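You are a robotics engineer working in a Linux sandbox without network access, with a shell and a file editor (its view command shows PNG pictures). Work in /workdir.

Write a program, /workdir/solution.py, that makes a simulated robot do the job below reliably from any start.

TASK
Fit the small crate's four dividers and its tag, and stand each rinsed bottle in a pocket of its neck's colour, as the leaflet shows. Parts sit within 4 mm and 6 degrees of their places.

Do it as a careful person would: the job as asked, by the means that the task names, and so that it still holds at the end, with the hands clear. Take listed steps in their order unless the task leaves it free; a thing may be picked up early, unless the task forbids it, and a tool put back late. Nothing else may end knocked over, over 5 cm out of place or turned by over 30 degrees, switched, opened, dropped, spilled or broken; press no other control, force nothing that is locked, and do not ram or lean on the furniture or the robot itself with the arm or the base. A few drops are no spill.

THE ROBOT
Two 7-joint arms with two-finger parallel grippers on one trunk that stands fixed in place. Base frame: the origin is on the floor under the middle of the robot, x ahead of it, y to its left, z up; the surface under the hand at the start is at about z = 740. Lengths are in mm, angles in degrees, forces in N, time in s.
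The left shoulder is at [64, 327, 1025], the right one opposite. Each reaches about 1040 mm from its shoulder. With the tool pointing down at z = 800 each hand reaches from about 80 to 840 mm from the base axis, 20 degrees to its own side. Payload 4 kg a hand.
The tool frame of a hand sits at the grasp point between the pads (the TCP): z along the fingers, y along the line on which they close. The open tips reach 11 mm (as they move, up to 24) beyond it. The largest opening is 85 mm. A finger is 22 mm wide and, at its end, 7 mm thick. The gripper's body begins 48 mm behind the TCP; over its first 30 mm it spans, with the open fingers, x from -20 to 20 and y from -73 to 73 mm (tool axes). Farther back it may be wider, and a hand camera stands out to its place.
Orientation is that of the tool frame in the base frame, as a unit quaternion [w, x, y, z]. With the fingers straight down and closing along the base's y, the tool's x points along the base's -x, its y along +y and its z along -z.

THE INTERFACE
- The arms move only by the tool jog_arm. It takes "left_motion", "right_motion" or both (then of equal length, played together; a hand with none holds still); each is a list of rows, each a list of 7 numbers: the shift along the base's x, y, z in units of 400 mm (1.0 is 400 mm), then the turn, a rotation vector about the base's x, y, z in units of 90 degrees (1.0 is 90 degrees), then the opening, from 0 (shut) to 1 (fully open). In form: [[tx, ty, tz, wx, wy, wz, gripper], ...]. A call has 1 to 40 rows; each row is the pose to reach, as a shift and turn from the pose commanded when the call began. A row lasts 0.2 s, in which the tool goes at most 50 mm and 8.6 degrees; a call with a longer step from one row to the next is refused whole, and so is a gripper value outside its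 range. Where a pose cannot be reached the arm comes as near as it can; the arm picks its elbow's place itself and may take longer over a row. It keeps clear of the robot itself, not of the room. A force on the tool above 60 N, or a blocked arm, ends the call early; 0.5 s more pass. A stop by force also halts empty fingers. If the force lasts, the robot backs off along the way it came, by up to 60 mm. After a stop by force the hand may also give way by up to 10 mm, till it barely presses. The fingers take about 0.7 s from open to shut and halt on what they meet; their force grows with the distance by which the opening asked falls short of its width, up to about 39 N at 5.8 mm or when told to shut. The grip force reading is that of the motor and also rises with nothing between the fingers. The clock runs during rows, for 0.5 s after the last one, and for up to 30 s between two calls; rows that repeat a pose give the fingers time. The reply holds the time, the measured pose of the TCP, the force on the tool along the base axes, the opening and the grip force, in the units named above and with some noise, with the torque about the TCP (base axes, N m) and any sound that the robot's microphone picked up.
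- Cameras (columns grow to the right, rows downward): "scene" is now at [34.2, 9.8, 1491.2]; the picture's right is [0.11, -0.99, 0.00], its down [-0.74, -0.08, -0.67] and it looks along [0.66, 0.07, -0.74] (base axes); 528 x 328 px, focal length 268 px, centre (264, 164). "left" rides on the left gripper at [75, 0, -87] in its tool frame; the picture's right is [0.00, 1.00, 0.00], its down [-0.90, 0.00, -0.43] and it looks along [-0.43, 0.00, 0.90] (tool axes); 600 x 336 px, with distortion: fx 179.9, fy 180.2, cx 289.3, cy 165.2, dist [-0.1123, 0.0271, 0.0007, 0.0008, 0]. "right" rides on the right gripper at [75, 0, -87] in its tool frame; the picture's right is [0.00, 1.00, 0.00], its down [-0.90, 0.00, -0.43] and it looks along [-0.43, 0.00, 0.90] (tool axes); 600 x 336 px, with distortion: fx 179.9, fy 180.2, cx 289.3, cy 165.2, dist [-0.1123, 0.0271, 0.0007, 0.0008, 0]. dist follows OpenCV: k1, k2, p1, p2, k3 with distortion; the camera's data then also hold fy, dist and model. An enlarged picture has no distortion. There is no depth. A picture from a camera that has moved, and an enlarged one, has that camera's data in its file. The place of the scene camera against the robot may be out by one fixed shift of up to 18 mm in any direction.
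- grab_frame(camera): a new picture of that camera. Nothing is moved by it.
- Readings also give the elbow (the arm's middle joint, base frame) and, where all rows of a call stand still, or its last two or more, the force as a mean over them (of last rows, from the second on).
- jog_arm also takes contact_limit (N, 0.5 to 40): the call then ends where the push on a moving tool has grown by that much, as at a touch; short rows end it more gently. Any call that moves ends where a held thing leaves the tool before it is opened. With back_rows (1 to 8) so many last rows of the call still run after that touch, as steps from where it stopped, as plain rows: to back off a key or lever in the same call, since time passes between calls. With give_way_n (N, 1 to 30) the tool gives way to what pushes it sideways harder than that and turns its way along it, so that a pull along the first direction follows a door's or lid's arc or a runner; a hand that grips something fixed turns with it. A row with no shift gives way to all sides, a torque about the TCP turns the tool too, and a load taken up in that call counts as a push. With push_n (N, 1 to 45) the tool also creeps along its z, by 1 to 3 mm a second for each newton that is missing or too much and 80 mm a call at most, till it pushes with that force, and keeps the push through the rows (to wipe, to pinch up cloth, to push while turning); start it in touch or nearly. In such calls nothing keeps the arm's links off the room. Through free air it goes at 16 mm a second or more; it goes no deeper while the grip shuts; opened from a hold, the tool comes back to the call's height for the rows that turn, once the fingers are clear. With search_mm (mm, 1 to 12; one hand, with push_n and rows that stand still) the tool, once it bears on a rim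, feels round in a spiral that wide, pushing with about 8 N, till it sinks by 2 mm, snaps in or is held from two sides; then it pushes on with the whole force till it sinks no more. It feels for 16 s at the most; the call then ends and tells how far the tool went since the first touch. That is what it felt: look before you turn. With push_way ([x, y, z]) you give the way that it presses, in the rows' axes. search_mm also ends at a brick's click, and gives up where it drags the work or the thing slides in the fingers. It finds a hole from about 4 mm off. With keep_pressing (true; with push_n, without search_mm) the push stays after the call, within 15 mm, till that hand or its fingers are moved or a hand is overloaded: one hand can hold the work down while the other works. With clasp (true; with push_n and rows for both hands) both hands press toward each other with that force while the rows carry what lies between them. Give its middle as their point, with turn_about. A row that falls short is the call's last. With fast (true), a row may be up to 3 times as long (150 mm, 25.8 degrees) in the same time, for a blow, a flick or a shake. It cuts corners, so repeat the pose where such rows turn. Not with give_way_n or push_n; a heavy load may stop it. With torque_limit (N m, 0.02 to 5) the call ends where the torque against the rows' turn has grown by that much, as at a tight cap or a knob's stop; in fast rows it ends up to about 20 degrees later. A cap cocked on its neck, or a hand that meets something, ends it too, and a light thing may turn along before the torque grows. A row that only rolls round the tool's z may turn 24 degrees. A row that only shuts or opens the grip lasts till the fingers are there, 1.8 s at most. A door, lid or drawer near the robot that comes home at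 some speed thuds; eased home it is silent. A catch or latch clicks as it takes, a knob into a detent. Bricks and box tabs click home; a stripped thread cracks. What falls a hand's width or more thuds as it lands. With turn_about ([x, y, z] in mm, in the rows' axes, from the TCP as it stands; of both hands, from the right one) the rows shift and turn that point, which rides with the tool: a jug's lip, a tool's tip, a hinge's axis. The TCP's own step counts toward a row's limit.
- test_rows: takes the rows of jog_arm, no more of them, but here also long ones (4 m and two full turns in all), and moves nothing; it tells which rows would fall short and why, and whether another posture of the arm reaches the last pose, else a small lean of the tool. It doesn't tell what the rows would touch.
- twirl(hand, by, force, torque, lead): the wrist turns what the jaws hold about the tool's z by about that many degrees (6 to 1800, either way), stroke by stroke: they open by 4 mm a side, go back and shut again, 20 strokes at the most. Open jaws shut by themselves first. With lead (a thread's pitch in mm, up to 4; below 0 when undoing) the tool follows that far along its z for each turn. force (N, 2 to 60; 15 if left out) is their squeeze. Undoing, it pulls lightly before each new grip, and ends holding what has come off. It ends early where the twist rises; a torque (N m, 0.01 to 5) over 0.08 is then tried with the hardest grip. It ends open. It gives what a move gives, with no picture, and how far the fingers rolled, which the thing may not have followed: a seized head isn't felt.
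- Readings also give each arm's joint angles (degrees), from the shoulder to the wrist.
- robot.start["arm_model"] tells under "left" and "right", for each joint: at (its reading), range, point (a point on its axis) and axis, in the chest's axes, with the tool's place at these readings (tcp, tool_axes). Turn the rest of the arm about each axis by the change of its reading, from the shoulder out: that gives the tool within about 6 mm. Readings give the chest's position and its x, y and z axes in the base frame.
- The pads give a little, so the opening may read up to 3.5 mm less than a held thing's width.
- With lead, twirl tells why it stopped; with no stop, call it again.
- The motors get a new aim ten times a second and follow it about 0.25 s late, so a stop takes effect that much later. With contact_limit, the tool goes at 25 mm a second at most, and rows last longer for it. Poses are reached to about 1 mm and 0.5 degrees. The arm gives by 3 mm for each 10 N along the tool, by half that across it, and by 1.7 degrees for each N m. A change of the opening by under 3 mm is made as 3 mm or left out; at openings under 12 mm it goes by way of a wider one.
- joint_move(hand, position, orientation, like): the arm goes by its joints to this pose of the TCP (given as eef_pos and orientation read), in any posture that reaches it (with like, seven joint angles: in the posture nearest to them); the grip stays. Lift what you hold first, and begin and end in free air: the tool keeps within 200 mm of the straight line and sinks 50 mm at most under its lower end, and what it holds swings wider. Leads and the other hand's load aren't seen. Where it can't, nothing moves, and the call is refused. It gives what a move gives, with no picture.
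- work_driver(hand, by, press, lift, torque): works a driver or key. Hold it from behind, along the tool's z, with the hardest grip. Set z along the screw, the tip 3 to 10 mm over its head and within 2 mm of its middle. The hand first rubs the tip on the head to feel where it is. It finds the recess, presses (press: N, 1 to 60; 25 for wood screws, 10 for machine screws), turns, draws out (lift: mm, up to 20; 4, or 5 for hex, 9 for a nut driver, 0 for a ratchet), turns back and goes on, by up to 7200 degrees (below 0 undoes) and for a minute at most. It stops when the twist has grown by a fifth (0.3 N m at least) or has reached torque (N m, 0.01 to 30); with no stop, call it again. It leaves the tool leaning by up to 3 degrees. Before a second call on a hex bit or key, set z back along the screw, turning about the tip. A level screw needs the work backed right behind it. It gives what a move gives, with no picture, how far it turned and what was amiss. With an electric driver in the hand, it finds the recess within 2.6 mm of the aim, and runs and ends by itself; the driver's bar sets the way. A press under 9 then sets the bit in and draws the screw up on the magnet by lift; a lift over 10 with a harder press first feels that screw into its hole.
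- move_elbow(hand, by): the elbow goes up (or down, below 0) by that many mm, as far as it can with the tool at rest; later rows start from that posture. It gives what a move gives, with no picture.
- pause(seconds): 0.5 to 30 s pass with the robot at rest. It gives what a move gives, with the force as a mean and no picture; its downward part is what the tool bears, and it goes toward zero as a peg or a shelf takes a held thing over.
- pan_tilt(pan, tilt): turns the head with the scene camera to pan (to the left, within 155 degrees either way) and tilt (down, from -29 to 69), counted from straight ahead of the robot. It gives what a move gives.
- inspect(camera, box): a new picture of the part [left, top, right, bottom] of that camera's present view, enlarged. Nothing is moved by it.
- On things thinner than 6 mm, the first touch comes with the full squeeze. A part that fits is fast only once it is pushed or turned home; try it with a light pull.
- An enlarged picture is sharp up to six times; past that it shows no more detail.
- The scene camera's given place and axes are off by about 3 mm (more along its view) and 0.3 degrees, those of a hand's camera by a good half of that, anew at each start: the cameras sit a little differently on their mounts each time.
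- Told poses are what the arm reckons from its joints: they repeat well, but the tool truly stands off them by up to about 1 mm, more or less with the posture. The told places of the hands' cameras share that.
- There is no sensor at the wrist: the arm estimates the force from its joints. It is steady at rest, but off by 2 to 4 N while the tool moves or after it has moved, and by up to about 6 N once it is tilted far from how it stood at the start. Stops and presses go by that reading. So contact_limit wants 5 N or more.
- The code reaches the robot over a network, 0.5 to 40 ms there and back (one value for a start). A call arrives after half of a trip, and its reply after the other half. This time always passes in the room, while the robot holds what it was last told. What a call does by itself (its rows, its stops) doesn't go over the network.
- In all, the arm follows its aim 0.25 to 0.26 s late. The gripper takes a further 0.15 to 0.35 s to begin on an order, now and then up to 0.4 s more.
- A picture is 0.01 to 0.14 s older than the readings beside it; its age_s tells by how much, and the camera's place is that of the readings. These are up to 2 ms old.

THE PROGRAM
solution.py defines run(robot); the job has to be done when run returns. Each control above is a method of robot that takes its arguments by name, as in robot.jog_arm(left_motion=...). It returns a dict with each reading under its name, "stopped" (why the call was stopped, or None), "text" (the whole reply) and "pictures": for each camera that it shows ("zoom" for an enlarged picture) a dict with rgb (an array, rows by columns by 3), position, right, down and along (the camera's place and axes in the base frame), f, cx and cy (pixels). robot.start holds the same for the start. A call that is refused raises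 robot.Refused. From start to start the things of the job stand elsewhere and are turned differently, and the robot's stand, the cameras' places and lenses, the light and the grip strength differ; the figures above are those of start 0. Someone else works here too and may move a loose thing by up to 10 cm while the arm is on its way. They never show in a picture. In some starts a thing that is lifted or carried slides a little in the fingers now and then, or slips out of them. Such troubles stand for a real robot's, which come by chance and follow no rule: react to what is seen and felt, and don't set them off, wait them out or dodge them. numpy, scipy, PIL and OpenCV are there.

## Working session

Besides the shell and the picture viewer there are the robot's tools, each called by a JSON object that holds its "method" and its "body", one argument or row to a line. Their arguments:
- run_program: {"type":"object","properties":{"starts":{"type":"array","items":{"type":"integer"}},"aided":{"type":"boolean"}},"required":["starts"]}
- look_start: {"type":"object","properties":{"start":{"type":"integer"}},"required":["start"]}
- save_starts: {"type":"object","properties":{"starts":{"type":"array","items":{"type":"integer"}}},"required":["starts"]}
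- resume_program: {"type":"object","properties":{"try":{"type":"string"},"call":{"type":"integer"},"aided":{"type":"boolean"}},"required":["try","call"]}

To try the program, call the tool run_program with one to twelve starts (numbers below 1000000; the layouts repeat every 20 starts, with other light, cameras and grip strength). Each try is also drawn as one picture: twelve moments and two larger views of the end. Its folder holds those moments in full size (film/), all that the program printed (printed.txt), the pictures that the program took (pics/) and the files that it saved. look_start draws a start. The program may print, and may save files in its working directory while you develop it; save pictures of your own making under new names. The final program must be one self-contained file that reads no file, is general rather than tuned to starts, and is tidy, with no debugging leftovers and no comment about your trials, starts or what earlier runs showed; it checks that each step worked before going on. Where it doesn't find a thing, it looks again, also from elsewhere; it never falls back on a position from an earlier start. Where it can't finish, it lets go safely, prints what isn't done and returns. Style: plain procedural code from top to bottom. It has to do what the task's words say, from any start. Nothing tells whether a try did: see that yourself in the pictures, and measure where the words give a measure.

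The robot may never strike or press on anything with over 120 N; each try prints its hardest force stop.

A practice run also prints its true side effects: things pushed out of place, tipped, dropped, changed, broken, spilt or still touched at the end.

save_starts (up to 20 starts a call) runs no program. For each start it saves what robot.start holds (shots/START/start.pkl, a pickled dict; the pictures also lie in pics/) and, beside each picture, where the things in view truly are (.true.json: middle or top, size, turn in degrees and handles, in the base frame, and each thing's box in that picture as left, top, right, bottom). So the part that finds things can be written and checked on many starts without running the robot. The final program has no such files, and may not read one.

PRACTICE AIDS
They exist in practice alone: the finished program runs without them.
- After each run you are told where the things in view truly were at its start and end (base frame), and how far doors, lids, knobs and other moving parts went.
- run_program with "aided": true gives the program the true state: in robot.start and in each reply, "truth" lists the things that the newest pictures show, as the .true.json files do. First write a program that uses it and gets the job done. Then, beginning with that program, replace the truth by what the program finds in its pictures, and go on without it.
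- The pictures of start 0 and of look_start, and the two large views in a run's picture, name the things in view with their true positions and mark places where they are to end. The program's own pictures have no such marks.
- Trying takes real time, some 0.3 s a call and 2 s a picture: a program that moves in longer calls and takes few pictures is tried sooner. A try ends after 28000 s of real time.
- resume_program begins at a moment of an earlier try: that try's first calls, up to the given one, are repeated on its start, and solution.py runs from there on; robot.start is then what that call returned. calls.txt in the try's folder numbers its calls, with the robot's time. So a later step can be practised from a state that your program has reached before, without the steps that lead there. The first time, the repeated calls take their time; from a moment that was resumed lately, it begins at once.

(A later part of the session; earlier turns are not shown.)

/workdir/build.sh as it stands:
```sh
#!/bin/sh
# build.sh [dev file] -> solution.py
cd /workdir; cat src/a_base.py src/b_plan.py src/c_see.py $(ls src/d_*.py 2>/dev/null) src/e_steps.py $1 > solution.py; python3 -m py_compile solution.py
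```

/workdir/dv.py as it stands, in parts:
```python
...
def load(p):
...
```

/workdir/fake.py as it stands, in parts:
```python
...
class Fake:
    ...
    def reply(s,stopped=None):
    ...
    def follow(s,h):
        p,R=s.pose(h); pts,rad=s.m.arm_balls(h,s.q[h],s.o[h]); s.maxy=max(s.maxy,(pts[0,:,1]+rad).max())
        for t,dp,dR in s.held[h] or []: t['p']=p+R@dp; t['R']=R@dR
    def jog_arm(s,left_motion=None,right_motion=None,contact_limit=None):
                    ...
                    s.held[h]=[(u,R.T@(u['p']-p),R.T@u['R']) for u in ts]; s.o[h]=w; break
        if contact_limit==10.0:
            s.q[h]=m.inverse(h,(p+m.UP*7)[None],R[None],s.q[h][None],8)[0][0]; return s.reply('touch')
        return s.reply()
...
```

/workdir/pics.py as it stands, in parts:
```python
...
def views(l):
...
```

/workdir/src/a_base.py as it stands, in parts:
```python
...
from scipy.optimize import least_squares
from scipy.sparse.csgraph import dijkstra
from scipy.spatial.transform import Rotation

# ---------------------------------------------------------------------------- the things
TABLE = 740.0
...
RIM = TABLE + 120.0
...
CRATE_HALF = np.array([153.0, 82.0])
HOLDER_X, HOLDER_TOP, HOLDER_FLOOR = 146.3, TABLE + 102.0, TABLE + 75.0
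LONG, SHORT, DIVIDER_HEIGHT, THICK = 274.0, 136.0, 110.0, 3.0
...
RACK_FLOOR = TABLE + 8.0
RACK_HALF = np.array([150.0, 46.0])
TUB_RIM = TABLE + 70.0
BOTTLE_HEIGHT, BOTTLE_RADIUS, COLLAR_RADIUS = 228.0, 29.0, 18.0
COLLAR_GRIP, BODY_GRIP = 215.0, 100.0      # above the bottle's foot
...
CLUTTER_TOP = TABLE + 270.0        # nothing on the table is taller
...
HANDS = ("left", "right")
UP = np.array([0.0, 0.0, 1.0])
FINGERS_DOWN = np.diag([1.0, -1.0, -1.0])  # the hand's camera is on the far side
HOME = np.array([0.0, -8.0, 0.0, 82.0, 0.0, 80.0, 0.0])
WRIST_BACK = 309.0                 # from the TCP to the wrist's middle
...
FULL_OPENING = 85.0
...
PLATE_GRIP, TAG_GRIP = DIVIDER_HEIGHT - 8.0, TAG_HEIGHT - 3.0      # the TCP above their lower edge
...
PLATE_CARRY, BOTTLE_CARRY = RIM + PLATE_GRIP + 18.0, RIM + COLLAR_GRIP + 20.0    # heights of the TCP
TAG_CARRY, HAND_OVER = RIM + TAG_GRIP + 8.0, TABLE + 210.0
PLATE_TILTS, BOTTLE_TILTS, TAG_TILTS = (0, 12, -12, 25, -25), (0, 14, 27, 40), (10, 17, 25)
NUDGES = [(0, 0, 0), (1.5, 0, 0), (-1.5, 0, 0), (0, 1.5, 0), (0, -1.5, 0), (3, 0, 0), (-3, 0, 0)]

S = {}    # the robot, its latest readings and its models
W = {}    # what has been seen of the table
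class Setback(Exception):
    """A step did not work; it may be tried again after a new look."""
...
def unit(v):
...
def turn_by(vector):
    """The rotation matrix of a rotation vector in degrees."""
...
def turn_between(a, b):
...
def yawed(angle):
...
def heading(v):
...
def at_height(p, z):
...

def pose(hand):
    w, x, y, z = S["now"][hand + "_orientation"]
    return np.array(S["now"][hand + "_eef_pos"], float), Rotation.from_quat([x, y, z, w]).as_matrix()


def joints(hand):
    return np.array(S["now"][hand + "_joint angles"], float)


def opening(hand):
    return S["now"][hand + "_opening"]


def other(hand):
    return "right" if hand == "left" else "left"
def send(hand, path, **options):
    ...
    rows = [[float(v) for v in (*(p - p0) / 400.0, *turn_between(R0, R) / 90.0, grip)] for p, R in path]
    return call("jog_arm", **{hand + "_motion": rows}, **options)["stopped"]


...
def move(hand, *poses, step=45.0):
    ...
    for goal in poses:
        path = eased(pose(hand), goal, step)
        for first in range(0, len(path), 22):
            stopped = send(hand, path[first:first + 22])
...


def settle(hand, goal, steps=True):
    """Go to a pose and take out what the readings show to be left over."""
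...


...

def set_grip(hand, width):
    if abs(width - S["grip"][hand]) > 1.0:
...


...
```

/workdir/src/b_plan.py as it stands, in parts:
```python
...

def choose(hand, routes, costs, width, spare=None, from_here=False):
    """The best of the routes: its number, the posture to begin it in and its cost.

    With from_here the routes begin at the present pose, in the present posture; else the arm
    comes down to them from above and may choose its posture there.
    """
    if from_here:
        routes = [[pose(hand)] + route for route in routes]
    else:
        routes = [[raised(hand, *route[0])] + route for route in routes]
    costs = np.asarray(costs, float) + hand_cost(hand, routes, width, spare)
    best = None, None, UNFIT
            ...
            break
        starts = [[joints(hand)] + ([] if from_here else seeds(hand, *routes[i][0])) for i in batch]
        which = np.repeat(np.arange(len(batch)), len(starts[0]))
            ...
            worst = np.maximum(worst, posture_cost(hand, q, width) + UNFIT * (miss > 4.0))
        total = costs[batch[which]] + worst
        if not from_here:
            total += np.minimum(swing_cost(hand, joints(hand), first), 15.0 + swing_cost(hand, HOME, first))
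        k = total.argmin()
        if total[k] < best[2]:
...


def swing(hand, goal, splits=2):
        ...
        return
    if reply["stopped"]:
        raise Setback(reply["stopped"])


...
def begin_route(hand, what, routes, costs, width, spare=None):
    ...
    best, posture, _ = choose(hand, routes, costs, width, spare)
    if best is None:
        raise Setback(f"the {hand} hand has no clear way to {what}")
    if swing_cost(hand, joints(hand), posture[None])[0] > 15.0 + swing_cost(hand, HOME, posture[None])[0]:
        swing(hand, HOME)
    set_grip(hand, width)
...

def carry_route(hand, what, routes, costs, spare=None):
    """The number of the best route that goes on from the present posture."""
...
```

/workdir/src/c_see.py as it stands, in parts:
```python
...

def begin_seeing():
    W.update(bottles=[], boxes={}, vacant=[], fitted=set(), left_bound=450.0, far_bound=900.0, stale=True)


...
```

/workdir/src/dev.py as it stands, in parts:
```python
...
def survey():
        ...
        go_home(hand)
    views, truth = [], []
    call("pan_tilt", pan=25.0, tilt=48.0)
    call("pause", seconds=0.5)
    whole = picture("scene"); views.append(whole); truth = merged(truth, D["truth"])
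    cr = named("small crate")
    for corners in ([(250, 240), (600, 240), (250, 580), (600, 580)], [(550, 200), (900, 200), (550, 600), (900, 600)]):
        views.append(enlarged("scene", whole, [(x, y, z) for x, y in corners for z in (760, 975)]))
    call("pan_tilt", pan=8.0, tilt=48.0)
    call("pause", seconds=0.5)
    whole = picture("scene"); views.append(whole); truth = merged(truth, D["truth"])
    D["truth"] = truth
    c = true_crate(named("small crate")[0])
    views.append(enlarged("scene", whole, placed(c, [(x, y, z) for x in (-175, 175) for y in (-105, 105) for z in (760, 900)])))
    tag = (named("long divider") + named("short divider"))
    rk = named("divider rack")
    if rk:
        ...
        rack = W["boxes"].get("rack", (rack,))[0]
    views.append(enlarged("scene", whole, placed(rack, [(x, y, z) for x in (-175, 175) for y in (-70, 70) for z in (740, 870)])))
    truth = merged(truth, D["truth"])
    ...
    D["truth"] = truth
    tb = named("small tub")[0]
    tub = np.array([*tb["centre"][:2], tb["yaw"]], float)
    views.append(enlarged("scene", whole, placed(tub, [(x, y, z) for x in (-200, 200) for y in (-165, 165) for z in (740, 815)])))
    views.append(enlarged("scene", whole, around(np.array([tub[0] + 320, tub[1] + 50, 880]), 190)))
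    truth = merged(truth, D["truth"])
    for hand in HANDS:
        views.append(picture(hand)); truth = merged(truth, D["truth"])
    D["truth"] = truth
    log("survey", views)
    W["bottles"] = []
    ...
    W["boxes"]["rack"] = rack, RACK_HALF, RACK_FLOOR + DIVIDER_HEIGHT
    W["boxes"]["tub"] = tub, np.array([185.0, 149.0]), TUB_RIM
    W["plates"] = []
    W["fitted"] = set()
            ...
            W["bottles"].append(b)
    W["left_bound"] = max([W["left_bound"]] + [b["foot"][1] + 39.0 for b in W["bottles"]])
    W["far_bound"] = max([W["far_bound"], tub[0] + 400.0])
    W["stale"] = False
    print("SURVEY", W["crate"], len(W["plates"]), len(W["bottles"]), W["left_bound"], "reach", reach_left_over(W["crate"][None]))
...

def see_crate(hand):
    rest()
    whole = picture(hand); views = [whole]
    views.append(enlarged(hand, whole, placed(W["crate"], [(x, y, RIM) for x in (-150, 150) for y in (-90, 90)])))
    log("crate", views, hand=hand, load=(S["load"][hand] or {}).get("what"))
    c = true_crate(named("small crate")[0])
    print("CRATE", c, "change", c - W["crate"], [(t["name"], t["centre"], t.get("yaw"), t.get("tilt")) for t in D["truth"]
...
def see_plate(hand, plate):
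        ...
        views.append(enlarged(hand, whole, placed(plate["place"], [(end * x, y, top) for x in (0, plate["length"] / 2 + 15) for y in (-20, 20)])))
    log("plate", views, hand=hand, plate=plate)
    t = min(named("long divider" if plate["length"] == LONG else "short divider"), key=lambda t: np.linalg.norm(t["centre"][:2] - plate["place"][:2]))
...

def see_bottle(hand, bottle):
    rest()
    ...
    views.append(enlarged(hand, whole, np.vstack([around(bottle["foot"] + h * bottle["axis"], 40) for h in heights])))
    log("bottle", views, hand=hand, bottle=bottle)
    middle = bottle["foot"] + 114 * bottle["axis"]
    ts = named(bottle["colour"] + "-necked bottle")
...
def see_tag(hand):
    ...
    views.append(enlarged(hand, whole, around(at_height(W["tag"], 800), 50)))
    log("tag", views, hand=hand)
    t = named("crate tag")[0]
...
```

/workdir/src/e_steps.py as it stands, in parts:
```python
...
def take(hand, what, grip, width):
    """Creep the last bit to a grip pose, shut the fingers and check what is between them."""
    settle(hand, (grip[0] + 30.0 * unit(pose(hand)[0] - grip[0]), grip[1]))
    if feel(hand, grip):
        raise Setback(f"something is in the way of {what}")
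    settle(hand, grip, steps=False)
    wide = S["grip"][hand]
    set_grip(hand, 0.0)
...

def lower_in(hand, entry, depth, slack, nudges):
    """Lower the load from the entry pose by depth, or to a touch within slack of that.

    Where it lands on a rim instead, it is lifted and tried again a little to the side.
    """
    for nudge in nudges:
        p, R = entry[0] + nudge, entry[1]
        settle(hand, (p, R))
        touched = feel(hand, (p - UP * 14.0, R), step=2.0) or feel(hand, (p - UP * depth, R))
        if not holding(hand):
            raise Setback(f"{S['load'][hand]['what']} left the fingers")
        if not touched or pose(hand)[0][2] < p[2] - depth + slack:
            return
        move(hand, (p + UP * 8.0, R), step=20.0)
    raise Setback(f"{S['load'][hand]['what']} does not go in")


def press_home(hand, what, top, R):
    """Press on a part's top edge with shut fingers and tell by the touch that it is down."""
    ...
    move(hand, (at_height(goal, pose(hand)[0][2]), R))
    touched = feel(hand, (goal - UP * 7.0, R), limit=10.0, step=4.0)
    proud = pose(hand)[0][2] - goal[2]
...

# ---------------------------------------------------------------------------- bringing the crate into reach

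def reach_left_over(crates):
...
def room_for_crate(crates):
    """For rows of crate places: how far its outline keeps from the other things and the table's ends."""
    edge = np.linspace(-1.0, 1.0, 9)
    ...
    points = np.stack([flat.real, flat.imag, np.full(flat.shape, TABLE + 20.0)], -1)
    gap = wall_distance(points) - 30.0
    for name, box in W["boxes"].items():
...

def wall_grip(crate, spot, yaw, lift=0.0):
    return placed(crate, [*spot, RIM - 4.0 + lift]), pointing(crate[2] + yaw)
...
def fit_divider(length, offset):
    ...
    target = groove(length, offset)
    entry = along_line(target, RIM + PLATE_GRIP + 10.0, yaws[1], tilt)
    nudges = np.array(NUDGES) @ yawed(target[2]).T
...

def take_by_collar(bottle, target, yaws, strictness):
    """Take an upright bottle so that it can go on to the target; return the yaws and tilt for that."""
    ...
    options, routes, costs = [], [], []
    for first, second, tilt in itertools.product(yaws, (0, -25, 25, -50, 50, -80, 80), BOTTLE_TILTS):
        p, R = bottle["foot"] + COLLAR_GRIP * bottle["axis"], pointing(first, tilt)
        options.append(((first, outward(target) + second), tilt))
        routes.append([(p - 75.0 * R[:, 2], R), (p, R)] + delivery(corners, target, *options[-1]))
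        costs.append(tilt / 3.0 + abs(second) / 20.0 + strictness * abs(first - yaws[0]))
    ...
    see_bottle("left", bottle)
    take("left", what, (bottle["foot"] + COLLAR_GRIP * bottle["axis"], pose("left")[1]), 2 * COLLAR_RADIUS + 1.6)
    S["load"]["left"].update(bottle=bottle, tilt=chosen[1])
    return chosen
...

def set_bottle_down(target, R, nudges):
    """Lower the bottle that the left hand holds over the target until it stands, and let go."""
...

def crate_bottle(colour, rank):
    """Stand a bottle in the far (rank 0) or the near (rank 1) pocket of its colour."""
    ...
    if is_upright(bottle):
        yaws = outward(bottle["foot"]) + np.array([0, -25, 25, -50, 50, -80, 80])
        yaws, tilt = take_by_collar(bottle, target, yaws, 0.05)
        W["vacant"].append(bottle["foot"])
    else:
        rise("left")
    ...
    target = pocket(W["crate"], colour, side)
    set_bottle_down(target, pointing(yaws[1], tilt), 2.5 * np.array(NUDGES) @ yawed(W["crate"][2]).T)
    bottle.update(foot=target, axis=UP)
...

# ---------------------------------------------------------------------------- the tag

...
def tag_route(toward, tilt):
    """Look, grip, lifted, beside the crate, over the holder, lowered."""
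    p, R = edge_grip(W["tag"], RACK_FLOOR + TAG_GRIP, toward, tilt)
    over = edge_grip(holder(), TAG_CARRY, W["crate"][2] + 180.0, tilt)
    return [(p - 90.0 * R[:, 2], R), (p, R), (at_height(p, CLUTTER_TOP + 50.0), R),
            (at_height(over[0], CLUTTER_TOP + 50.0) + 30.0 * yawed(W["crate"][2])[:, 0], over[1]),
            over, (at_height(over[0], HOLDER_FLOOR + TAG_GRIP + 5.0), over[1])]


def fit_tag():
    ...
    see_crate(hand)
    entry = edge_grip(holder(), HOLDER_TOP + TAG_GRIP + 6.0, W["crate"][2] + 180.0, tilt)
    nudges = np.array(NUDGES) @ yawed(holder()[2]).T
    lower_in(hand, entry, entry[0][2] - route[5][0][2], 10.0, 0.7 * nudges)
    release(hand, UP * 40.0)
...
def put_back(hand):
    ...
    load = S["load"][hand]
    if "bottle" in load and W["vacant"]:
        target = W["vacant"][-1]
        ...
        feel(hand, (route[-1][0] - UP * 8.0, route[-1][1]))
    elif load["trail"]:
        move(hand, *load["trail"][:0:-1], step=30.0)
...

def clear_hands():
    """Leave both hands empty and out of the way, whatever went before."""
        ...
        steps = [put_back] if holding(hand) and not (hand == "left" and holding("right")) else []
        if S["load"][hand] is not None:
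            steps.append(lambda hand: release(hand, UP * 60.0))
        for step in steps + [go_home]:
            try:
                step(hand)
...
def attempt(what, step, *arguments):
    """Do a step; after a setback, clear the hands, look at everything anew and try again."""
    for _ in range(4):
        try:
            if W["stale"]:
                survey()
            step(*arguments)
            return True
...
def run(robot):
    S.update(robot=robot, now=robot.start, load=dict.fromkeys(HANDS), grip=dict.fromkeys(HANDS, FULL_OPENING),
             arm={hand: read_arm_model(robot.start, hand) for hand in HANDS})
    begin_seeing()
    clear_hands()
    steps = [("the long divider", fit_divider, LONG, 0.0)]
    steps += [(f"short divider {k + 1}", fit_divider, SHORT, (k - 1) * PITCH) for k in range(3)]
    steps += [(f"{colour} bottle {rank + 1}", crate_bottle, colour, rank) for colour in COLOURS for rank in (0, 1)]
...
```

```bash
cd /workdir && python3 - <<'EOF'
import re
def sub(path, old, new, count=1):
    s=open(path).read(); assert s.count(old)>=1,(path,old); assert count!=1 or s.count(old)==1,(path,old,s.count(old)); open(path,'w').write(s.replace(old,new))
A='src/a_base.py'
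sub(A,'''from scipy.sparse.csgraph import dijkstra
''','''from scipy.sparse.csgraph import dijkstra
from scipy.spatial import Delaunay
''')
sub(A,'146.3, TABLE + 102.0','145.5, TABLE + 102.0')
sub(A,'HOME = np.array([0.0, -8.0, 0.0, 82.0, 0.0, 80.0, 0.0])','HOME = np.array([0.0, -8.0, 0.0, 72.0, 0.0, 90.0, 0.0])\nCAMERA = np.array([75.0, 0.0, -87.0])      # in the tool\'s frame')
sub(A,'TUB_RIM = TABLE + 70.0','TUB_HALF, TUB_RIM = np.array([185.0, 149.0]), TABLE + 70.0')
s=open(A).read()
i=s.index('def pose(hand):'); j=s.index('def joints(hand):')
s=s[:i]+'''def pose(hand):
    """The TCP and the tool's frame, as last commanded."""
    return S["aim"][hand]


def note_aim(hand, goal=None):
    """Keep the pose that was asked for if the hand is there, else the one that it reads."""
    w, x, y, z = S["now"][hand + "_orientation"]
    p, R = np.array(S["now"][hand + "_eef_pos"], float), Rotation.from_quat([x, y, z, w]).as_matrix()
    there = goal and np.linalg.norm(p - goal[0]) < 1.3 and np.linalg.norm(turn_between(R, goal[1])) < 0.5
    S["aim"][hand] = goal if there else (p, R)


'''+s[j:]
s=s.replace('''    return call("jog_arm", **{hand + "_motion": rows}, **options)["stopped"]
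''','''    stopped = call("jog_arm", **{hand + "_motion": rows}, **options)["stopped"]
    note_aim(hand, None if stopped else path[-1])
    return stopped
''')
i=s.index('def settle('); j=s.index('def set_grip(')
s=s[:i]+'''def feel(hand, goal, limit=7.0, first=0.0, last=0.0):
    """Creep to a pose, most gently over the first and the last stretch; True if something was touched."""
    p, R = pose(hand)
    length, runs = max(np.linalg.norm(goal[0] - p), 0.1), [0.0]
    while runs[-1] < length:
        quick = min(20.0, length - last - runs[-1]) if runs[-1] >= first else 0.0
        runs.append(min(length, runs[-1] + max(2.5, quick)))
    turn = turn_between(R, goal[1])
    path = [(p + f * (goal[0] - p), turn_by(f * turn) @ R) for f in np.array(runs[1:]) / length]
    return any(send(hand, path[k:k + 40], contact_limit=limit) for k in range(0, len(path), 40))


'''+s[j:]
s=s.replace('''        path = eased(pose(hand), goal, step)
''','''        if np.allclose(pose(hand)[0], goal[0], atol=0.05) and np.allclose(pose(hand)[1], goal[1], atol=1e-3):
            continue
        path = eased(pose(hand), goal, step)
''')
open(A,'w').write(s)

B='src/b_plan.py'
sub(B,'''    if reply["stopped"]:
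        raise Setback(reply["stopped"])
''','''    note_aim(hand, None if reply["stopped"] else (tcp[0], tool[0]))
    if reply["stopped"]:
        raise Setback(reply["stopped"])
''')
s=open(B).read()
i=s.index('def carry_route('); s=s[:i]
s=s.replace('''    if best is None:
        raise Setback(f"the {hand} hand has no clear way to {what}")
    if swing_cost''','''    if best is None:
        W["crowded"] = np.array([p[:2] for p, _ in routes[0] if p[2] < CLUTTER_TOP]).reshape(-1, 2)
        raise Setback(f"the {hand} hand has no clear way to {what}")
    if swing_cost''')
s=s.replace('''def choose(hand, routes, costs, width, spare=None, from_here=False):
    """The best of the routes: its number, the posture to begin it in and its cost.

    With from_here the routes begin at the present pose, in the present posture; else the arm
    comes down to them from above and may choose its posture there.
    """
    if from_here:
        routes = [[pose(hand)] + route for route in routes]
    else:
        routes = [[raised(hand, *route[0])] + route for route in routes]
''','''def choose(hand, routes, costs, width, spare=None):
    """The best of the routes: its number, the posture in which to come down to it and its cost."""
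    routes = [[raised(hand, *route[0])] + route for route in routes]
''')
s=s.replace("[[joints(hand)] + ([] if from_here else seeds(hand, *routes[i][0])) for i in batch]","[[joints(hand)] + seeds(hand, *routes[i][0]) for i in batch]")
s=s.replace('''        total = costs[batch[which]] + worst
        if not from_here:
            total += np.minimum(swing_cost(hand, joints(hand), first), 15.0 + swing_cost(hand, HOME, first))
''','''        coming = np.minimum(swing_cost(hand, joints(hand), first), 15.0 + swing_cost(hand, HOME, first))
        total = costs[batch[which]] + worst + coming
''')
open(B,'w').write(s)

E='src/e_steps.py'
sub(E,'''    settle(hand, (grip[0] + 30.0 * unit(pose(hand)[0] - grip[0]), grip[1]))
    if feel(hand, grip):
        raise Setback(f"something is in the way of {what}")
    settle(hand, grip, steps=False)
''','''    move(hand, (grip[0] + 36.0 * unit(pose(hand)[0] - grip[0]), grip[1]), step=30.0)
    if feel(hand, grip):
        raise Setback(f"something is in the way of {what}")
''')
s=open(E).read()
i=s.index('def lower_in('); j=s.index('def press_home(')
s=s[:i]+'''def lower_in(hand, entry, depth, slack, nudges):
    """Lower the load from the entry pose by depth, or to a touch within slack of that.

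    Where it lands on a rim instead, it is lifted and tried again a little to the side.
    """
    for nudge in nudges:
        p, R = entry[0] + nudge, entry[1]
        move(hand, (p, R), step=20.0)
        touched = feel(hand, (p - UP * depth, R), first=26.0, last=14.0)
        if not holding(hand):
            raise Setback(f"{S['load'][hand]['what']} left the fingers")
        if not touched or pose(hand)[0][2] < p[2] - depth + slack:
            return
        move(hand, (p, R), step=20.0)
    raise Setback(f"{S['load'][hand]['what']} does not go in")


'''+s[j:]
s=s.replace("touched = feel(hand, (goal - UP * 7.0, R), limit=10.0, step=4.0)","touched = feel(hand, (goal - UP * 12.0, R), limit=10.0, last=20.0)")
i=s.index('    gap = wall_distance(points) - 30.0'); j=s.index('def wall_grip(')
s=s[:i]+'''    gaps = ([wall_distance(points) - 30.0] + [bottle_distance(points, bottle) for bottle in W["bottles"]]
            + [box_distance(points, *box) for name, box in W["boxes"].items() if name != "crate"])
    return np.stack(gaps, 1).min(2)


def better_crate_places():
    """Places to which the crate can be slid and where the jobs are in reach, with their costs."""
    crate = W["crate"]
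    changes = np.array(list(itertools.product(range(-200, 21, 10), range(-160, 161, 20), range(-105, 106, 15))))
    left = reach_left_over(crate + changes)
    useful = left > reach_left_over(crate[None])[0] + 10.0
    changes, left = changes[useful], left[useful]
    if len(changes) == 0:
        return [], []
    way = np.min([room_for_crate(crate + f * changes) for f in np.linspace(0.125, 1.0, 8)], axis=0)
    costs = (np.hypot(changes[:, 0], changes[:, 1]) / 20.0 + abs(changes[:, 2]) / 10.0
             + 2.0 * np.maximum(0.0, 25.0 - left) + np.maximum(0.0, 30.0 - way).max(1))
    fit = np.flatnonzero((way >= np.minimum(12.0, room_for_crate(crate[None]) - 1.0)).all(1))
    fit = fit[np.argsort(costs[fit])[:6]]
    return crate + changes[fit], costs[fit]


'''+s[j:]
s=s.replace('''"""For rows of crate places: how far its outline keeps from the other things and the table's ends."""''','''"""For rows of crate places: how far its outline keeps from the table's ends and each other thing."""''')
s=s.replace("entry = along_line(target, RIM + PLATE_GRIP + 10.0, yaws[1], tilt)","entry = along_line(target, PLATE_CARRY, yaws[1], tilt)")
s=s.replace('''def take_by_collar(bottle''','''def collar_look(bottle, R):
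    """A pose over an upright bottle from which the hand's camera sees the collar from the side."""
    ahead = np.cross(R[:, 1], -UP)
    offset = R @ CAMERA @ ahead
    shift = max(0.0, 65.0 - offset) if offset > 40.0 else -70.0 - offset
    return bottle["foot"] + (COLLAR_GRIP + 70.0) * UP + shift * ahead, R


def grip_collar(bottle, R):
    grip = bottle["foot"] + COLLAR_GRIP * bottle["axis"]
    move("left", (grip + 70.0 * UP, R))
    take("left", f"the {bottle['colour']} bottle", (grip, R), 2 * COLLAR_RADIUS)


def take_by_collar(bottle''')
s=s.replace("routes.append([(p - 75.0 * R[:, 2], R), (p, R)] + delivery(corners, target, *options[-1]))","routes.append([collar_look(bottle, R), (p + 70.0 * UP, R), (p, R)] + delivery(corners, target, *options[-1]))")
s=s.replace('''    take("left", what, (bottle["foot"] + COLLAR_GRIP * bottle["axis"], pose("left")[1]), 2 * COLLAR_RADIUS + 1.6)
''','''    grip_collar(bottle, pointing(chosen[0][0], chosen[1]))
''')
i=s.index('def set_bottle_down('); j=s.index('def crate_bottle(')
s=s[:i]+'''def set_bottle_down(bottle, target, R, nudges):
    """Lower the bottle that the left hand holds over the target until it stands, and let go."""
    lower_in("left", (at_height(target, BOTTLE_CARRY), R), BOTTLE_CARRY - target[2] - COLLAR_GRIP + 6.0, 34.0, nudges)
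    bottle.update(foot=at_height(pose("left")[0], target[2]), axis=UP)
    release("left", UP * 70.0)


def centre_in_pocket(bottle, side, R):
    """Look where a bottle stands in its pocket, and lift it to the middle while it is off."""
    for _ in range(6):
        move("left", collar_look(bottle, R))
        see_bottle_in_crate("left", bottle)
        miss = at_height(pocket(W["crate"], bottle["colour"], side) - bottle["foot"], 0.0)
        if np.linalg.norm(miss) > 16.0:
            raise Setback(f"the {bottle['colour']} bottle does not stand in its pocket")
        bottle["side"] = side
        if np.linalg.norm(miss) < CENTRED:
            return
        grip_collar(bottle, R)
        grip = pose("left")[0]
        move("left", (grip + 6.0 * UP, R), (grip + 6.0 * UP + miss, R))
        feel("left", (grip + miss - 3.0 * UP, R), last=9.0)
        bottle["foot"] = bottle["foot"] + miss
        release("left", UP * 70.0)
    raise Setback(f"the {bottle['colour']} bottle does not stay in the middle of its pocket")


def free_spot(bottle):
    """A clear place on which to stand a bottle: between things, so that the table is sure to be there."""
    spots = np.mgrid[200:900:15, -100:600:15, int(TABLE):int(TABLE) + 1].reshape(3, -1).T.astype(float)
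    spots = spots[Delaunay(W["ground"]).find_simplex(spots[:, :2]) >= 0]
    room = [wall_distance(spots) - 30.0] + [box_distance(spots, *box) - 20.0 for box in W["boxes"].values()]
    room += [bottle_distance(spots + 25.0 * UP, one) for one in W["bottles"] if one is not bottle]
    out = np.linalg.norm((spots - S["arm"]["left"]["shoulder"])[:, :2], axis=1)
    worth = np.minimum(np.min(room, axis=0), 110.0) - 0.5 * np.maximum(0.0, abs(out - 480.0) - 130.0)
    if worth.max() < BOTTLE_RADIUS + 10.0:
        raise Setback("there is no room on the table for a bottle")
    return spots[worth.argmax()]


def stand_on_table(bottle, target, yaws, tilt):
    carry("left", *delivery(level_path(pose("left")[0], target, bottle), target, yaws, tilt)[:-1])
    set_bottle_down(bottle, target, pose("left")[1], np.zeros((1, 3)))


def make_room():
    """Stand the bottle that is nearest to where a hand found no way somewhere else."""
    crowded, W["crowded"] = W["crowded"], []
    loose = [bottle for bottle in W["bottles"] if is_upright(bottle) and "side" not in bottle]
    gaps = [np.linalg.norm(crowded - bottle["foot"][:2], axis=1).min() for bottle in loose]
    near = [k for k in np.argsort(gaps) if 25.0 < gaps[k] < 220.0]
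    if near:
        bottle = loose[near[0]]
        target = free_spot(bottle)
        stand_on_table(bottle, target, *take_by_collar(bottle, target, outward(bottle["foot"]) + SWIVELS, 0.05))


'''+s[j:]
s=s.replace('''        yaws = outward(bottle["foot"]) + np.array([0, -25, 25, -50, 50, -80, 80])
        yaws, tilt = take_by_collar(bottle, target, yaws, 0.05)
        W["vacant"].append(bottle["foot"])
''','''        yaws, tilt = take_by_collar(bottle, target, outward(bottle["foot"]) + SWIVELS, 0.05)
''')
s=s.replace("itertools.product(yaws, (0, -25, 25, -50, 50, -80, 80), BOTTLE_TILTS)","itertools.product(yaws, SWIVELS, BOTTLE_TILTS)")
i=s.index('    set_bottle_down(target, pointing(yaws[1], tilt)'); j=s.index('# ---------------------------------------------------------------------------- the tag')
s=s[:i]+'''    set_bottle_down(bottle, target, pointing(yaws[1], tilt), 2.5 * np.array(NUDGES) @ yawed(W["crate"][2]).T)
    centre_in_pocket(bottle, side, pointing(yaws[1], tilt))
    go_home("right")


'''+s[j:]
s=s.replace('''    """Look, grip, lifted, beside the crate, over the holder, lowered."""
    p, R = edge_grip(W["tag"], RACK_FLOOR + TAG_GRIP, toward, tilt)
    over = edge_grip(holder(), TAG_CARRY, W["crate"][2] + 180.0, tilt)
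    return [(p - 90.0 * R[:, 2], R), (p, R), (at_height(p, CLUTTER_TOP + 50.0), R),
            (at_height(over[0], CLUTTER_TOP + 50.0) + 30.0 * yawed(W["crate"][2])[:, 0], over[1]),
            over, (at_height(over[0], HOLDER_FLOOR + TAG_GRIP + 5.0), over[1])]
''','''    """Look, grip, lifted, beside the crate, off the holder, lowered."""
    p, R = edge_grip(W["tag"], RACK_FLOOR + TAG_GRIP, toward, tilt)
    over, out = edge_grip(holder(), TAG_CARRY, W["crate"][2] + 180.0, tilt), yawed(W["crate"][2])[:, 0]
    return [(p - 90.0 * R[:, 2], R), (p, R), (at_height(p, CLUTTER_TOP + 50.0), R),
            (at_height(over[0], CLUTTER_TOP + 50.0) + 30.0 * out, over[1]), (over[0] + 12.0 * out, over[1]),
            (at_height(over[0], HOLDER_FLOOR + TAG_GRIP + 5.0), over[1])]
''')
s=s.replace('''    entry = edge_grip(holder(), HOLDER_TOP + TAG_GRIP + 6.0, W["crate"][2] + 180.0, tilt)
    nudges = np.array(NUDGES) @ yawed(holder()[2]).T
''','''    entry = edge_grip(holder(), HOLDER_TOP + TAG_GRIP + 7.0, W["crate"][2] + 180.0, tilt)
    move(hand, (entry[0] + 8.0 * yawed(W["crate"][2])[:, 0], entry[1]), step=20.0)
    nudges = np.array(NUDGES) @ yawed(holder()[2]).T
''')
i=s.index('    if "bottle" in load and W["vacant"]:'); j=s.index('    elif load["trail"]:')
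s=s[:i]+'''    if "bottle" in load:
        target = free_spot(load["bottle"])
        yaws = heading(np.cross(pose(hand)[1][:, 1], -UP)), outward(target)
        move(hand, (at_height(pose(hand)[0], BOTTLE_CARRY), pose(hand)[1]))
        stand_on_table(load["bottle"], target, yaws, load["tilt"])
'''+s[j:]
s=s.replace('''        if S["load"][hand] is not None:
            steps.append(lambda hand: release(hand, UP * 60.0))
        for step in steps + [go_home]:
''','''        for step in steps + [let_go, go_home]:
''')
s=s.replace('''def clear_hands():''','''def let_go(hand):
    if S["load"][hand] is not None:
        release(hand, UP * 60.0)


def clear_hands():''')
s=s.replace('''    for _ in range(4):
        try:
            if W["stale"]:
                survey()
''','''    for _ in range(5):
        try:
            if W["stale"]:
                survey()
            if len(W["crowded"]):
                make_room()
''')
s=s.replace('''             arm={hand: read_arm_model(robot.start, hand) for hand in HANDS})
    begin_seeing()
''','''             arm={hand: read_arm_model(robot.start, hand) for hand in HANDS}, aim={})
    for hand in HANDS:
        note_aim(hand)
    begin_seeing()
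''')
s=s.replace('''    steps = [("the long divider", fit_divider, LONG, 0.0)]
''','''    steps = [(f"the {hand} camera", calibrate, hand) for hand in HANDS] + [("the long divider", fit_divider, LONG, 0.0)]
''')
s=s.replace('''# ---------------------------------------------------------------------------- bringing the crate into reach
''','''# ---------------------------------------------------------------------------- truing the cameras

def calibrate(hand):
    """Look at the crate with the hand rolled three ways, and learn how its camera sits on its mount."""
    middle = at_height(W["crate"], RIM)
    toward = heading(middle - S["arm"][hand]["shoulder"])
    options = list(itertools.product((0, 14, 27, 40), (175.0, 215.0, 260.0), (0, -30, 30), (0, -40, 40)))
    routes = []
    for tilt, back, swivel, first in options:
        R = pointing(toward + swivel, tilt)
        routes.append([(middle - back * R[:, 2], R @ yawed(first + roll)) for roll in (-80.0, 0.0, 80.0)])
    costs = [tilt / 2.0 + (back - 175.0) / 5.0 + (abs(swivel) + abs(first)) / 20.0 for tilt, back, swivel, first in options]
    looks = []
    for goal in routes[begin_route(hand, "a view of the crate", routes, costs, FULL_OPENING)]:
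        move(hand, goal)
        looks.append(crate_pictures(hand))
    true_hand_camera(hand, looks)
    go_home(hand)


# ---------------------------------------------------------------------------- bringing the crate into reach
''')
open(E,'w').write(s)
sub(A,'NUDGES = [','SWIVELS = np.array([0.0, -25.0, 25.0, -50.0, 50.0, -80.0, 80.0])\nCENTRED = 2.2                      # a bottle this near to its pocket\'s middle is left there\nNUDGES = [')

C='src/c_see.py'
s=open(C).read()
s=s.replace('''def begin_seeing():
    W.update(bottles=[], boxes={}, vacant=[], fitted=set(), left_bound=450.0, far_bound=900.0, stale=True)
''','''def set_tub(place):
    """Note the tub, and the room behind it in which the leaflet leans back."""
    W["boxes"]["tub"] = place, TUB_HALF, TUB_RIM
    W["boxes"]["leaflet's foot"] = (place[0] + 320.0, place[1] + 62.0, 0.0), (120.0, 256.0), TABLE + 130.0
    W["boxes"]["leaflet"] = (place[0] + 350.0, place[1] + 62.0, 0.0), (100.0, 256.0), TABLE + 265.0
    W["far_bound"] = max(W["far_bound"], place[0] + 400.0)


def note_ground():
    """Remember where things have stood: the table reaches at least that far."""
    for name in ("crate", "rack", "tub"):
        place, half, _ = W["boxes"][name]
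        W["ground"] += [placed(place, [x * half[0], y * half[1], 0.0])[:2] for x in (-0.8, 0.8) for y in (-0.7, 0.7)]
    W["ground"] += [bottle["foot"][:2] for bottle in W["bottles"]]
    W["left_bound"] = max([W["left_bound"]] + [bottle["foot"][1] + 39.0 for bottle in W["bottles"]])


def begin_seeing():
    W.update(bottles=[], boxes={}, ground=[], crowded=[], fitted=set(), left_bound=450.0, far_bound=900.0, stale=True)
''')
open(C,'w').write(s)

D='src/dev.py'
s=open(D).read()
i=s.index('    views, truth = [], []\n'); j=s.index('    c = true_crate(named("small crate")[0])\n    views.append(enlarged("scene"')
s=s[:i]+'''    views, truth = [], []
    call("pan_tilt", pan=2.0, tilt=50.0)
    call("pause", seconds=0.5)
    whole = picture("scene"); views.append(whole); truth = merged(truth, D["truth"])
    h, w = whole["rgb"].shape[:2]
    for row, col in itertools.product(range(3), range(3)):
        views.append(call("inspect", camera="scene", box=[col * w / 3, row * h / 3, (col + 1) * w / 3, (row + 1) * h / 3])["pictures"]["zoom"])
        D["shots"].append((D["n"], "zoom"))
    D["truth"] = truth
'''+s[j:]
i=s.index('    views.append(enlarged("scene", whole, placed(c, [(x, y, z) for x in (-175'); j=s.index('    rk = named("divider rack")')
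s=s[:i]+s[j:]
i=s.index('    views.append(enlarged("scene", whole, placed(rack'); j=s.index('    log("survey", views)')
s=s[:i]+'''    tb = named("small tub")[0]
    tub = np.array([*tb["centre"][:2], tb["yaw"]], float)
    for hand in HANDS:
        whole = picture(hand); views.append(whole); truth = merged(truth, D["truth"])
        side = 1 if hand == "left" else -1
        views.append(enlarged(hand, whole, [(x, 330 * side + y, 900) for x in (350, 850) for y in (-300, 300)]))
    D["truth"] = truth
'''+s[j:]
s=s.replace('''    W["boxes"]["tub"] = tub, np.array([185.0, 149.0]), TUB_RIM
''','''    set_tub(tub)
''')
s=s.replace('''    W["left_bound"] = max([W["left_bound"]] + [b["foot"][1] + 39.0 for b in W["bottles"]])
    W["far_bound"] = max([W["far_bound"], tub[0] + 400.0])
''','''    note_ground()
''')
s=s.replace('''def see_crate(hand):
    rest()
    whole = picture(hand); views = [whole]
    views.append(enlarged(hand, whole, placed(W["crate"], [(x, y, RIM) for x in (-150, 150) for y in (-90, 90)])))
    log("crate", views, hand=hand, load=(S["load"][hand] or {}).get("what"))
''','''def with_scene(views):
    keep = D["truth"]
    views.append(picture("scene")); D["truth"] = merged(keep, D["truth"])
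    return views


def crate_pictures(hand):
    rest()
    whole = picture(hand); views = [whole]
    views.append(enlarged(hand, whole, placed(W["crate"], [(x, y, RIM) for x in (-150, 150) for y in (-90, 90)])))
    log("calib", views, hand=hand)
    return views


def true_hand_camera(hand, looks):
    set_crate(true_crate(named("small crate")[0]))


def see_bottle_in_crate(hand, bottle):
    see_bottle(hand, bottle, "placed")
    print("MISS", np.linalg.norm((bottle["foot"] - min((pocket(W["crate"], bottle["colour"], s) for s in (1, -1)), key=lambda p: np.linalg.norm(p - bottle["foot"])))[:2]).round(1))


def see_crate(hand):
    rest()
    whole = picture(hand); views = [whole]
    views.append(enlarged(hand, whole, placed(W["crate"], [(x, y, RIM) for x in (-150, 150) for y in (-90, 90)])))
    if S["load"][hand]:
        with_scene(views)
    log("crate", views, hand=hand, load=(S["load"][hand] or {}).get("what"))
''')
s=s.replace('''    log("plate", views, hand=hand, plate=plate)''','''    log("plate", with_scene(views), hand=hand, plate=plate)''')
s=s.replace('''def see_bottle(hand, bottle):''','''def see_bottle(hand, bottle, kind="bottle"):''')
s=s.replace('''    log("bottle", views, hand=hand, bottle=bottle)
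''','''    if kind == "placed":
        views.append(enlarged(hand, whole, placed(W["crate"], [(x, y, RIM) for x in (-150, 150) for y in (-90, 90)])))
        foot = bottle["foot"]; side = bottle.pop("side", None)
        set_crate(true_crate(named("small crate")[0]))
        if side: bottle["side"] = side
    elif bottle["foot"][2] < 800:
        with_scene(views)
    log(kind, views, hand=hand, bottle=bottle)
''')
s=s.replace('''    log("tag", views, hand=hand)''','''    log("tag", with_scene(views), hand=hand)''')
s=s.replace('''def choose(hand, routes, costs, width, spare=None, from_here=False):
    b = _choose(hand, routes, costs, width, spare, from_here)''','''def choose(hand, routes, costs, width, spare=None):
    b = _choose(hand, routes, costs, width, spare)''')
open(D,'w').write(s)
EOF
export OMP_NUM_THREADS=1; sed -i 's/if contact_limit==10.0:/if contact_limit==10.0:/; s/p+m.UP\*7/p+m.UP*12/' fake.py; ./build.sh src/dev.py && (python3 fake.py 0 1 2 3 4 5 6 7 8 9 > v/f1.txt 2>&1 & python3 fake.py 10 11 12 13 14 15 16 17 18 19 > v/f2.txt 2>&1; wait; cat v/f1.txt v/f2.txt | cut -c1-230)
```

```text
0 t=690 cpu=17 maxy=572/582 [' [-82.8]'] costs 11 23 18 9 16 8 3 25 10 77 12 15 15 40 6 10 12 3 5 23 30 23 | The dividers, the bottles and the tag are in the crate.
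1 t=708 cpu=17 maxy=477/492 [' [-110.7]'] costs 5 16 89 32 23 1 3 4 8 8 5 14 13 11 12 6 6 38 2 9 31 1000 31 | The dividers, the bottles and the tag are in the crate.
2 t=686 cpu=14 maxy=500/516 [' [116.5]'] costs 4 12 3 1 5 5 5 9 5 43 13 14 7 6 9 38 2 8 1000 23 23 | The dividers, the bottles and the tag are in the crate.
3 t=693 cpu=16 maxy=577/588 [' [-92.]'] costs 11 24 89 21 8 8 8 37 9 11 19 14 10 19 6 12 25 3 13 37 51 37 | The dividers, the bottles and the tag are in the crate.
4 t=667 cpu=14 maxy=490/506 [' [157.4]'] costs 4 11 3 1 4 8 3 8 5 7 13 8 42 5 23 10 1 15 70 24 24 | The dividers, the bottles and the tag are in the crate.
5 t=666 cpu=13 maxy=530/546 [' [171.8]'] costs 4 10 3 1 6 11 6 9 10 3 13 14 4 5 13 45 1 13 30 25 25 | The dividers, the bottles and the tag are in the crate.
6 t=675 cpu=12 maxy=447/463 [' [147.8]'] costs 4 10 2 1 5 5 12 9 11 45 13 14 8 5 14 7 2 19 1000 23 23 | The dividers, the bottles and the tag are in the crate.
7 t=671 cpu=13 maxy=421/450 [' [135.7]'] costs 4 4 2 1 7 12 3 11 15 5 15 18 6 12 43 66 8 16 1000 23 23 | The dividers, the bottles and the tag are in the crate.
8 t=671 cpu=12 maxy=433/450 [' [98.9]'] costs 8 11 3 3 4 11 6 9 6 40 14 16 12 5 18 15 2 14 1000 23 23 | The dividers, the bottles and the tag are in the crate.
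9 t=678 cpu=13 maxy=530/538 [' [26.7]'] costs 11 17 4 3 6 10 17 9 12 15 13 19 42 6 18 18 3 13 1000 35 35 | The dividers, the bottles and the tag are in the crate.
10 t=659 cpu=15 maxy=430/450 [' [14.7]'] costs 11 17 3 24 3 4 15 9 114 18 14 10 11 6 11 4 3 7 24 24 24 | The dividers, the bottles and the tag are in the crate.
11 t=678 cpu=14 maxy=467/473 [' [5.7]'] costs 11 17 13 5 10 14 12 10 10 18 15 11 13 7 19 55 3 44 1000 46 46 | The dividers, the bottles and the tag are in the crate.
12 t=682 cpu=14 maxy=426/450 [' [18.9]'] costs 11 16 19 7 12 16 13 12 10 18 19 12 26 7 37 27 3 110 1000 31 31 | The dividers, the bottles and the tag are in the crate.
13 t=705 cpu=16 maxy=582/536 [' [-124.]'] costs 7 17 30 11 6 7 6 14 8 10 17 13 13 13 6 17 36 2 24 28 1000 28 | The dividers, the bottles and the tag are in the crate.
14 t=677 cpu=13 maxy=425/450 [' [50.1]'] costs 11 12 10 4 10 13 15 9 10 20 14 11 13 6 18 27 3 38 1000 27 27 | The dividers, the bottles and the tag are in the crate.
15 t=681 cpu=13 maxy=535/536 [' [179.3]'] costs 4 11 3 1 7 12 23 8 11 3 12 8 43 6 28 5 2 15 42 24 24 | The dividers, the bottles and the tag are in the crate.
16 t=695 cpu=15 maxy=490/501 [' [20.9]'] costs 4 17 1000 1 3 2 4 6 8 8 5 33 13 14 18 5 10 14 1 11 35 1000 35 | The dividers, the bottles and the tag are in the crate.
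      Setback with the long divider: the left hand has no clear way to the long divider
17 t=683 cpu=14 maxy=474/473 [' [121.5]'] costs 4 10 2 1 6 4 7 9 11 14 13 8 44 6 19 28 1 15 1000 23 23 | The dividers, the bottles and the tag are in the crate.
18 t=690 cpu=15 maxy=510/517 [' [-57.]'] costs 11 20 32 0 1 5 4 34 8 5 3 13 11 20 6 12 12 2 9 34 42 34 | The dividers, the bottles and the tag are in the crate.
19 t=668 cpu=13 maxy=541/557 [' [100.7]'] costs 4 11 3 2 4 4 6 9 6 9 14 10 42 6 15 15 3 17 1000 23 23 | The dividers, the bottles and the tag are in the crate.
```

```bash
cd /workdir && export OMP_NUM_THREADS=1 && python3 - <<'EOF'
s=open('fake.py').read()
s=s.replace("s.maxy=max(s.maxy,(pts[0,:,1]+rad).max())","y=(pts[0,:,1]+rad).max(); s.maxy=max(s.maxy,y)\n        if y>s.m.W.get('left_bound',999)+3: print('OVER',round(y),(pts[0,:,1]+rad).argmax(),s.q[h].round())")
open('fake.py','w').write(s)
EOF
python3 fake.py 13 >/dev/null; grep -n -B4 -A3 OVER v/fake13.txt | cut -c1-170 | head -50
```

```text
1:OVER 558 23 [124. -33.  83.  84.  33.  99. 144.]
2:OVER 568 23 [112. -30.  75.  83.  30.  98. 131.]
3:OVER 568 23 [101. -28.  68.  82.  27.  97. 118.]
4:OVER 559 23 [ 90. -26.  60.  81.  24.  96. 105.]
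5:OVER 543 23 [ 79. -24.  53.  80.  21.  96.  92.]
6:OVER 521 23 [ 67. -21.  45.  78.  18.  95.  78.]
7:OVER 496 23 [ 56. -19.  38.  77.  15.  94.  65.]
8:OVER 469 23 [ 45. -17.  30.  76.  12.  93.  52.]
9-  #1 t=8.2 joi l p=[419.6, 328.7, 1301.2] F=0 M=0 o=85.0 q=[0, -8, 0, 72, 0, 90, 0]  
10-  #2 t=16.2 joi r p=[419.6, -328.7, 1301.2] F=0 M=0 o=85.0 q=[0, -8, 0, 72, 0, 90, 0]  
11-===== the left camera t 16.2 cpu 0
--
304-CRATE [674.5 217.8  93. ] change [0. 0. 0.] [('purple-necked bottle', [703.6, 323.0, 994.0], 156.06486788506348, 0.0)]
305-  #396 t=580.4 jog l p=[703.6, 323.0, 955.0] F=0 M=0 o=37.6 q=[-10, 39, 10, 81, -55, 57, 98] lim 
306-  #397 t=582.3 jog l p=[703.6, 323.0, 955.0] F=0 M=0 o=56.0 q=[-10, 39, 10, 81, -55, 57, 98]  
307-  #398 t=583.8 jog l p=[703.6, 323.0, 1025.0] F=0 M=0 o=56.0 q=[-9, 35, 12, 75, -51, 64, 90]  
308:OVER 554 19 [-12.  33.  13.  78. -51.  66.  93.]
309:OVER 573 19 [-14.  32.  13.  79. -51.  67.  95.]
310:OVER 582 19 [-16.  32.  13.  80. -50.  68.  97.]
311-  #399 t=585.1 jog l p=[658.2, 378.3, 1031.0] F=0 M=0 o=56.0 q=[-16, 32, 13, 80, -50, 68, 97]  
312-BOTTLE purple [703.6, 323.0, 860.0] 156.06486788506348 0.0 change [0. 0. 0.]
313-MISS 0.0
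314-===== purple bottle 2 t 586.1 cpu 13
315:OVER 582 19 [-16.  32.  13.  80. -50.  68.  96.]
316:OVER 582 19 [-15.  31.  13.  80. -50.  68.  96.]
317:OVER 582 19 [-15.  31.  13.  79. -50.  68.  96.]
318-  #404 t=587.2 jog l p=[658.2, 378.3, 1039.2] F=0 M=0 o=56.0 q=[-15, 31, 13, 79, -50, 68, 96]  
319-CHOOSE right 72 -> 2 cost 2.9 prior 0.0 [ 11.3  31.9   4.7  63.7  -2.5  84.5 -14.1]
320-  #405 t=589.1 jog r p=[419.6, -328.7, 1301.2] F=0 M=0 o=68.0 q=[0, -8, 0, 72, 0, 90, 0]  
--
328-  #416 t=602.9 jog r p=[569.1, -244.3, 950.0] F=0 M=0 o=58.5 q=[12, 32, 4, 80, -3, 68, -14]  
329-  #417 t=607.8 jog r p=[388.6, -49.3, 950.0] F=0 M=0 o=58.5 q=[-37, 72, -54, 111, -41, 51, 137]  
330-  #418 t=608.7 jog r p=[380.0, -40.0, 950.0] F=0 M=0 o=58.5 q=[-34, 75, -55, 108, -39, 54, 139]  
331-CHOOSE left 84 -> 16 cost 24.3 prior 2.5 [ 49.1  24.3   0.6  59.1  -0.2  96.6 -68.6]
332:OVER 582 19 [-15.  31.  13.  79. -50.  68.  96.]
333:OVER 560 19 [-14.  28.  12.  79. -46.  70.  87.]
334-  #419 t=614.5 joi l p=[419.6, 328.7, 1301.2] F=0 M=0 o=56.0 q=[0, -8, 0, 72, 0, 90, 0]  
335-  #420 t=618.9 joi l p=[378.6, -36.2, 1135.0] F=0 M=0 o=56.0 q=[49, 24, 1, 59, 0, 97, -69]  
336-BOTTLE purple [378.6, -36.2, 964.0] -70.00000000000003 0.0 change [-0.  0. -0.]
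```

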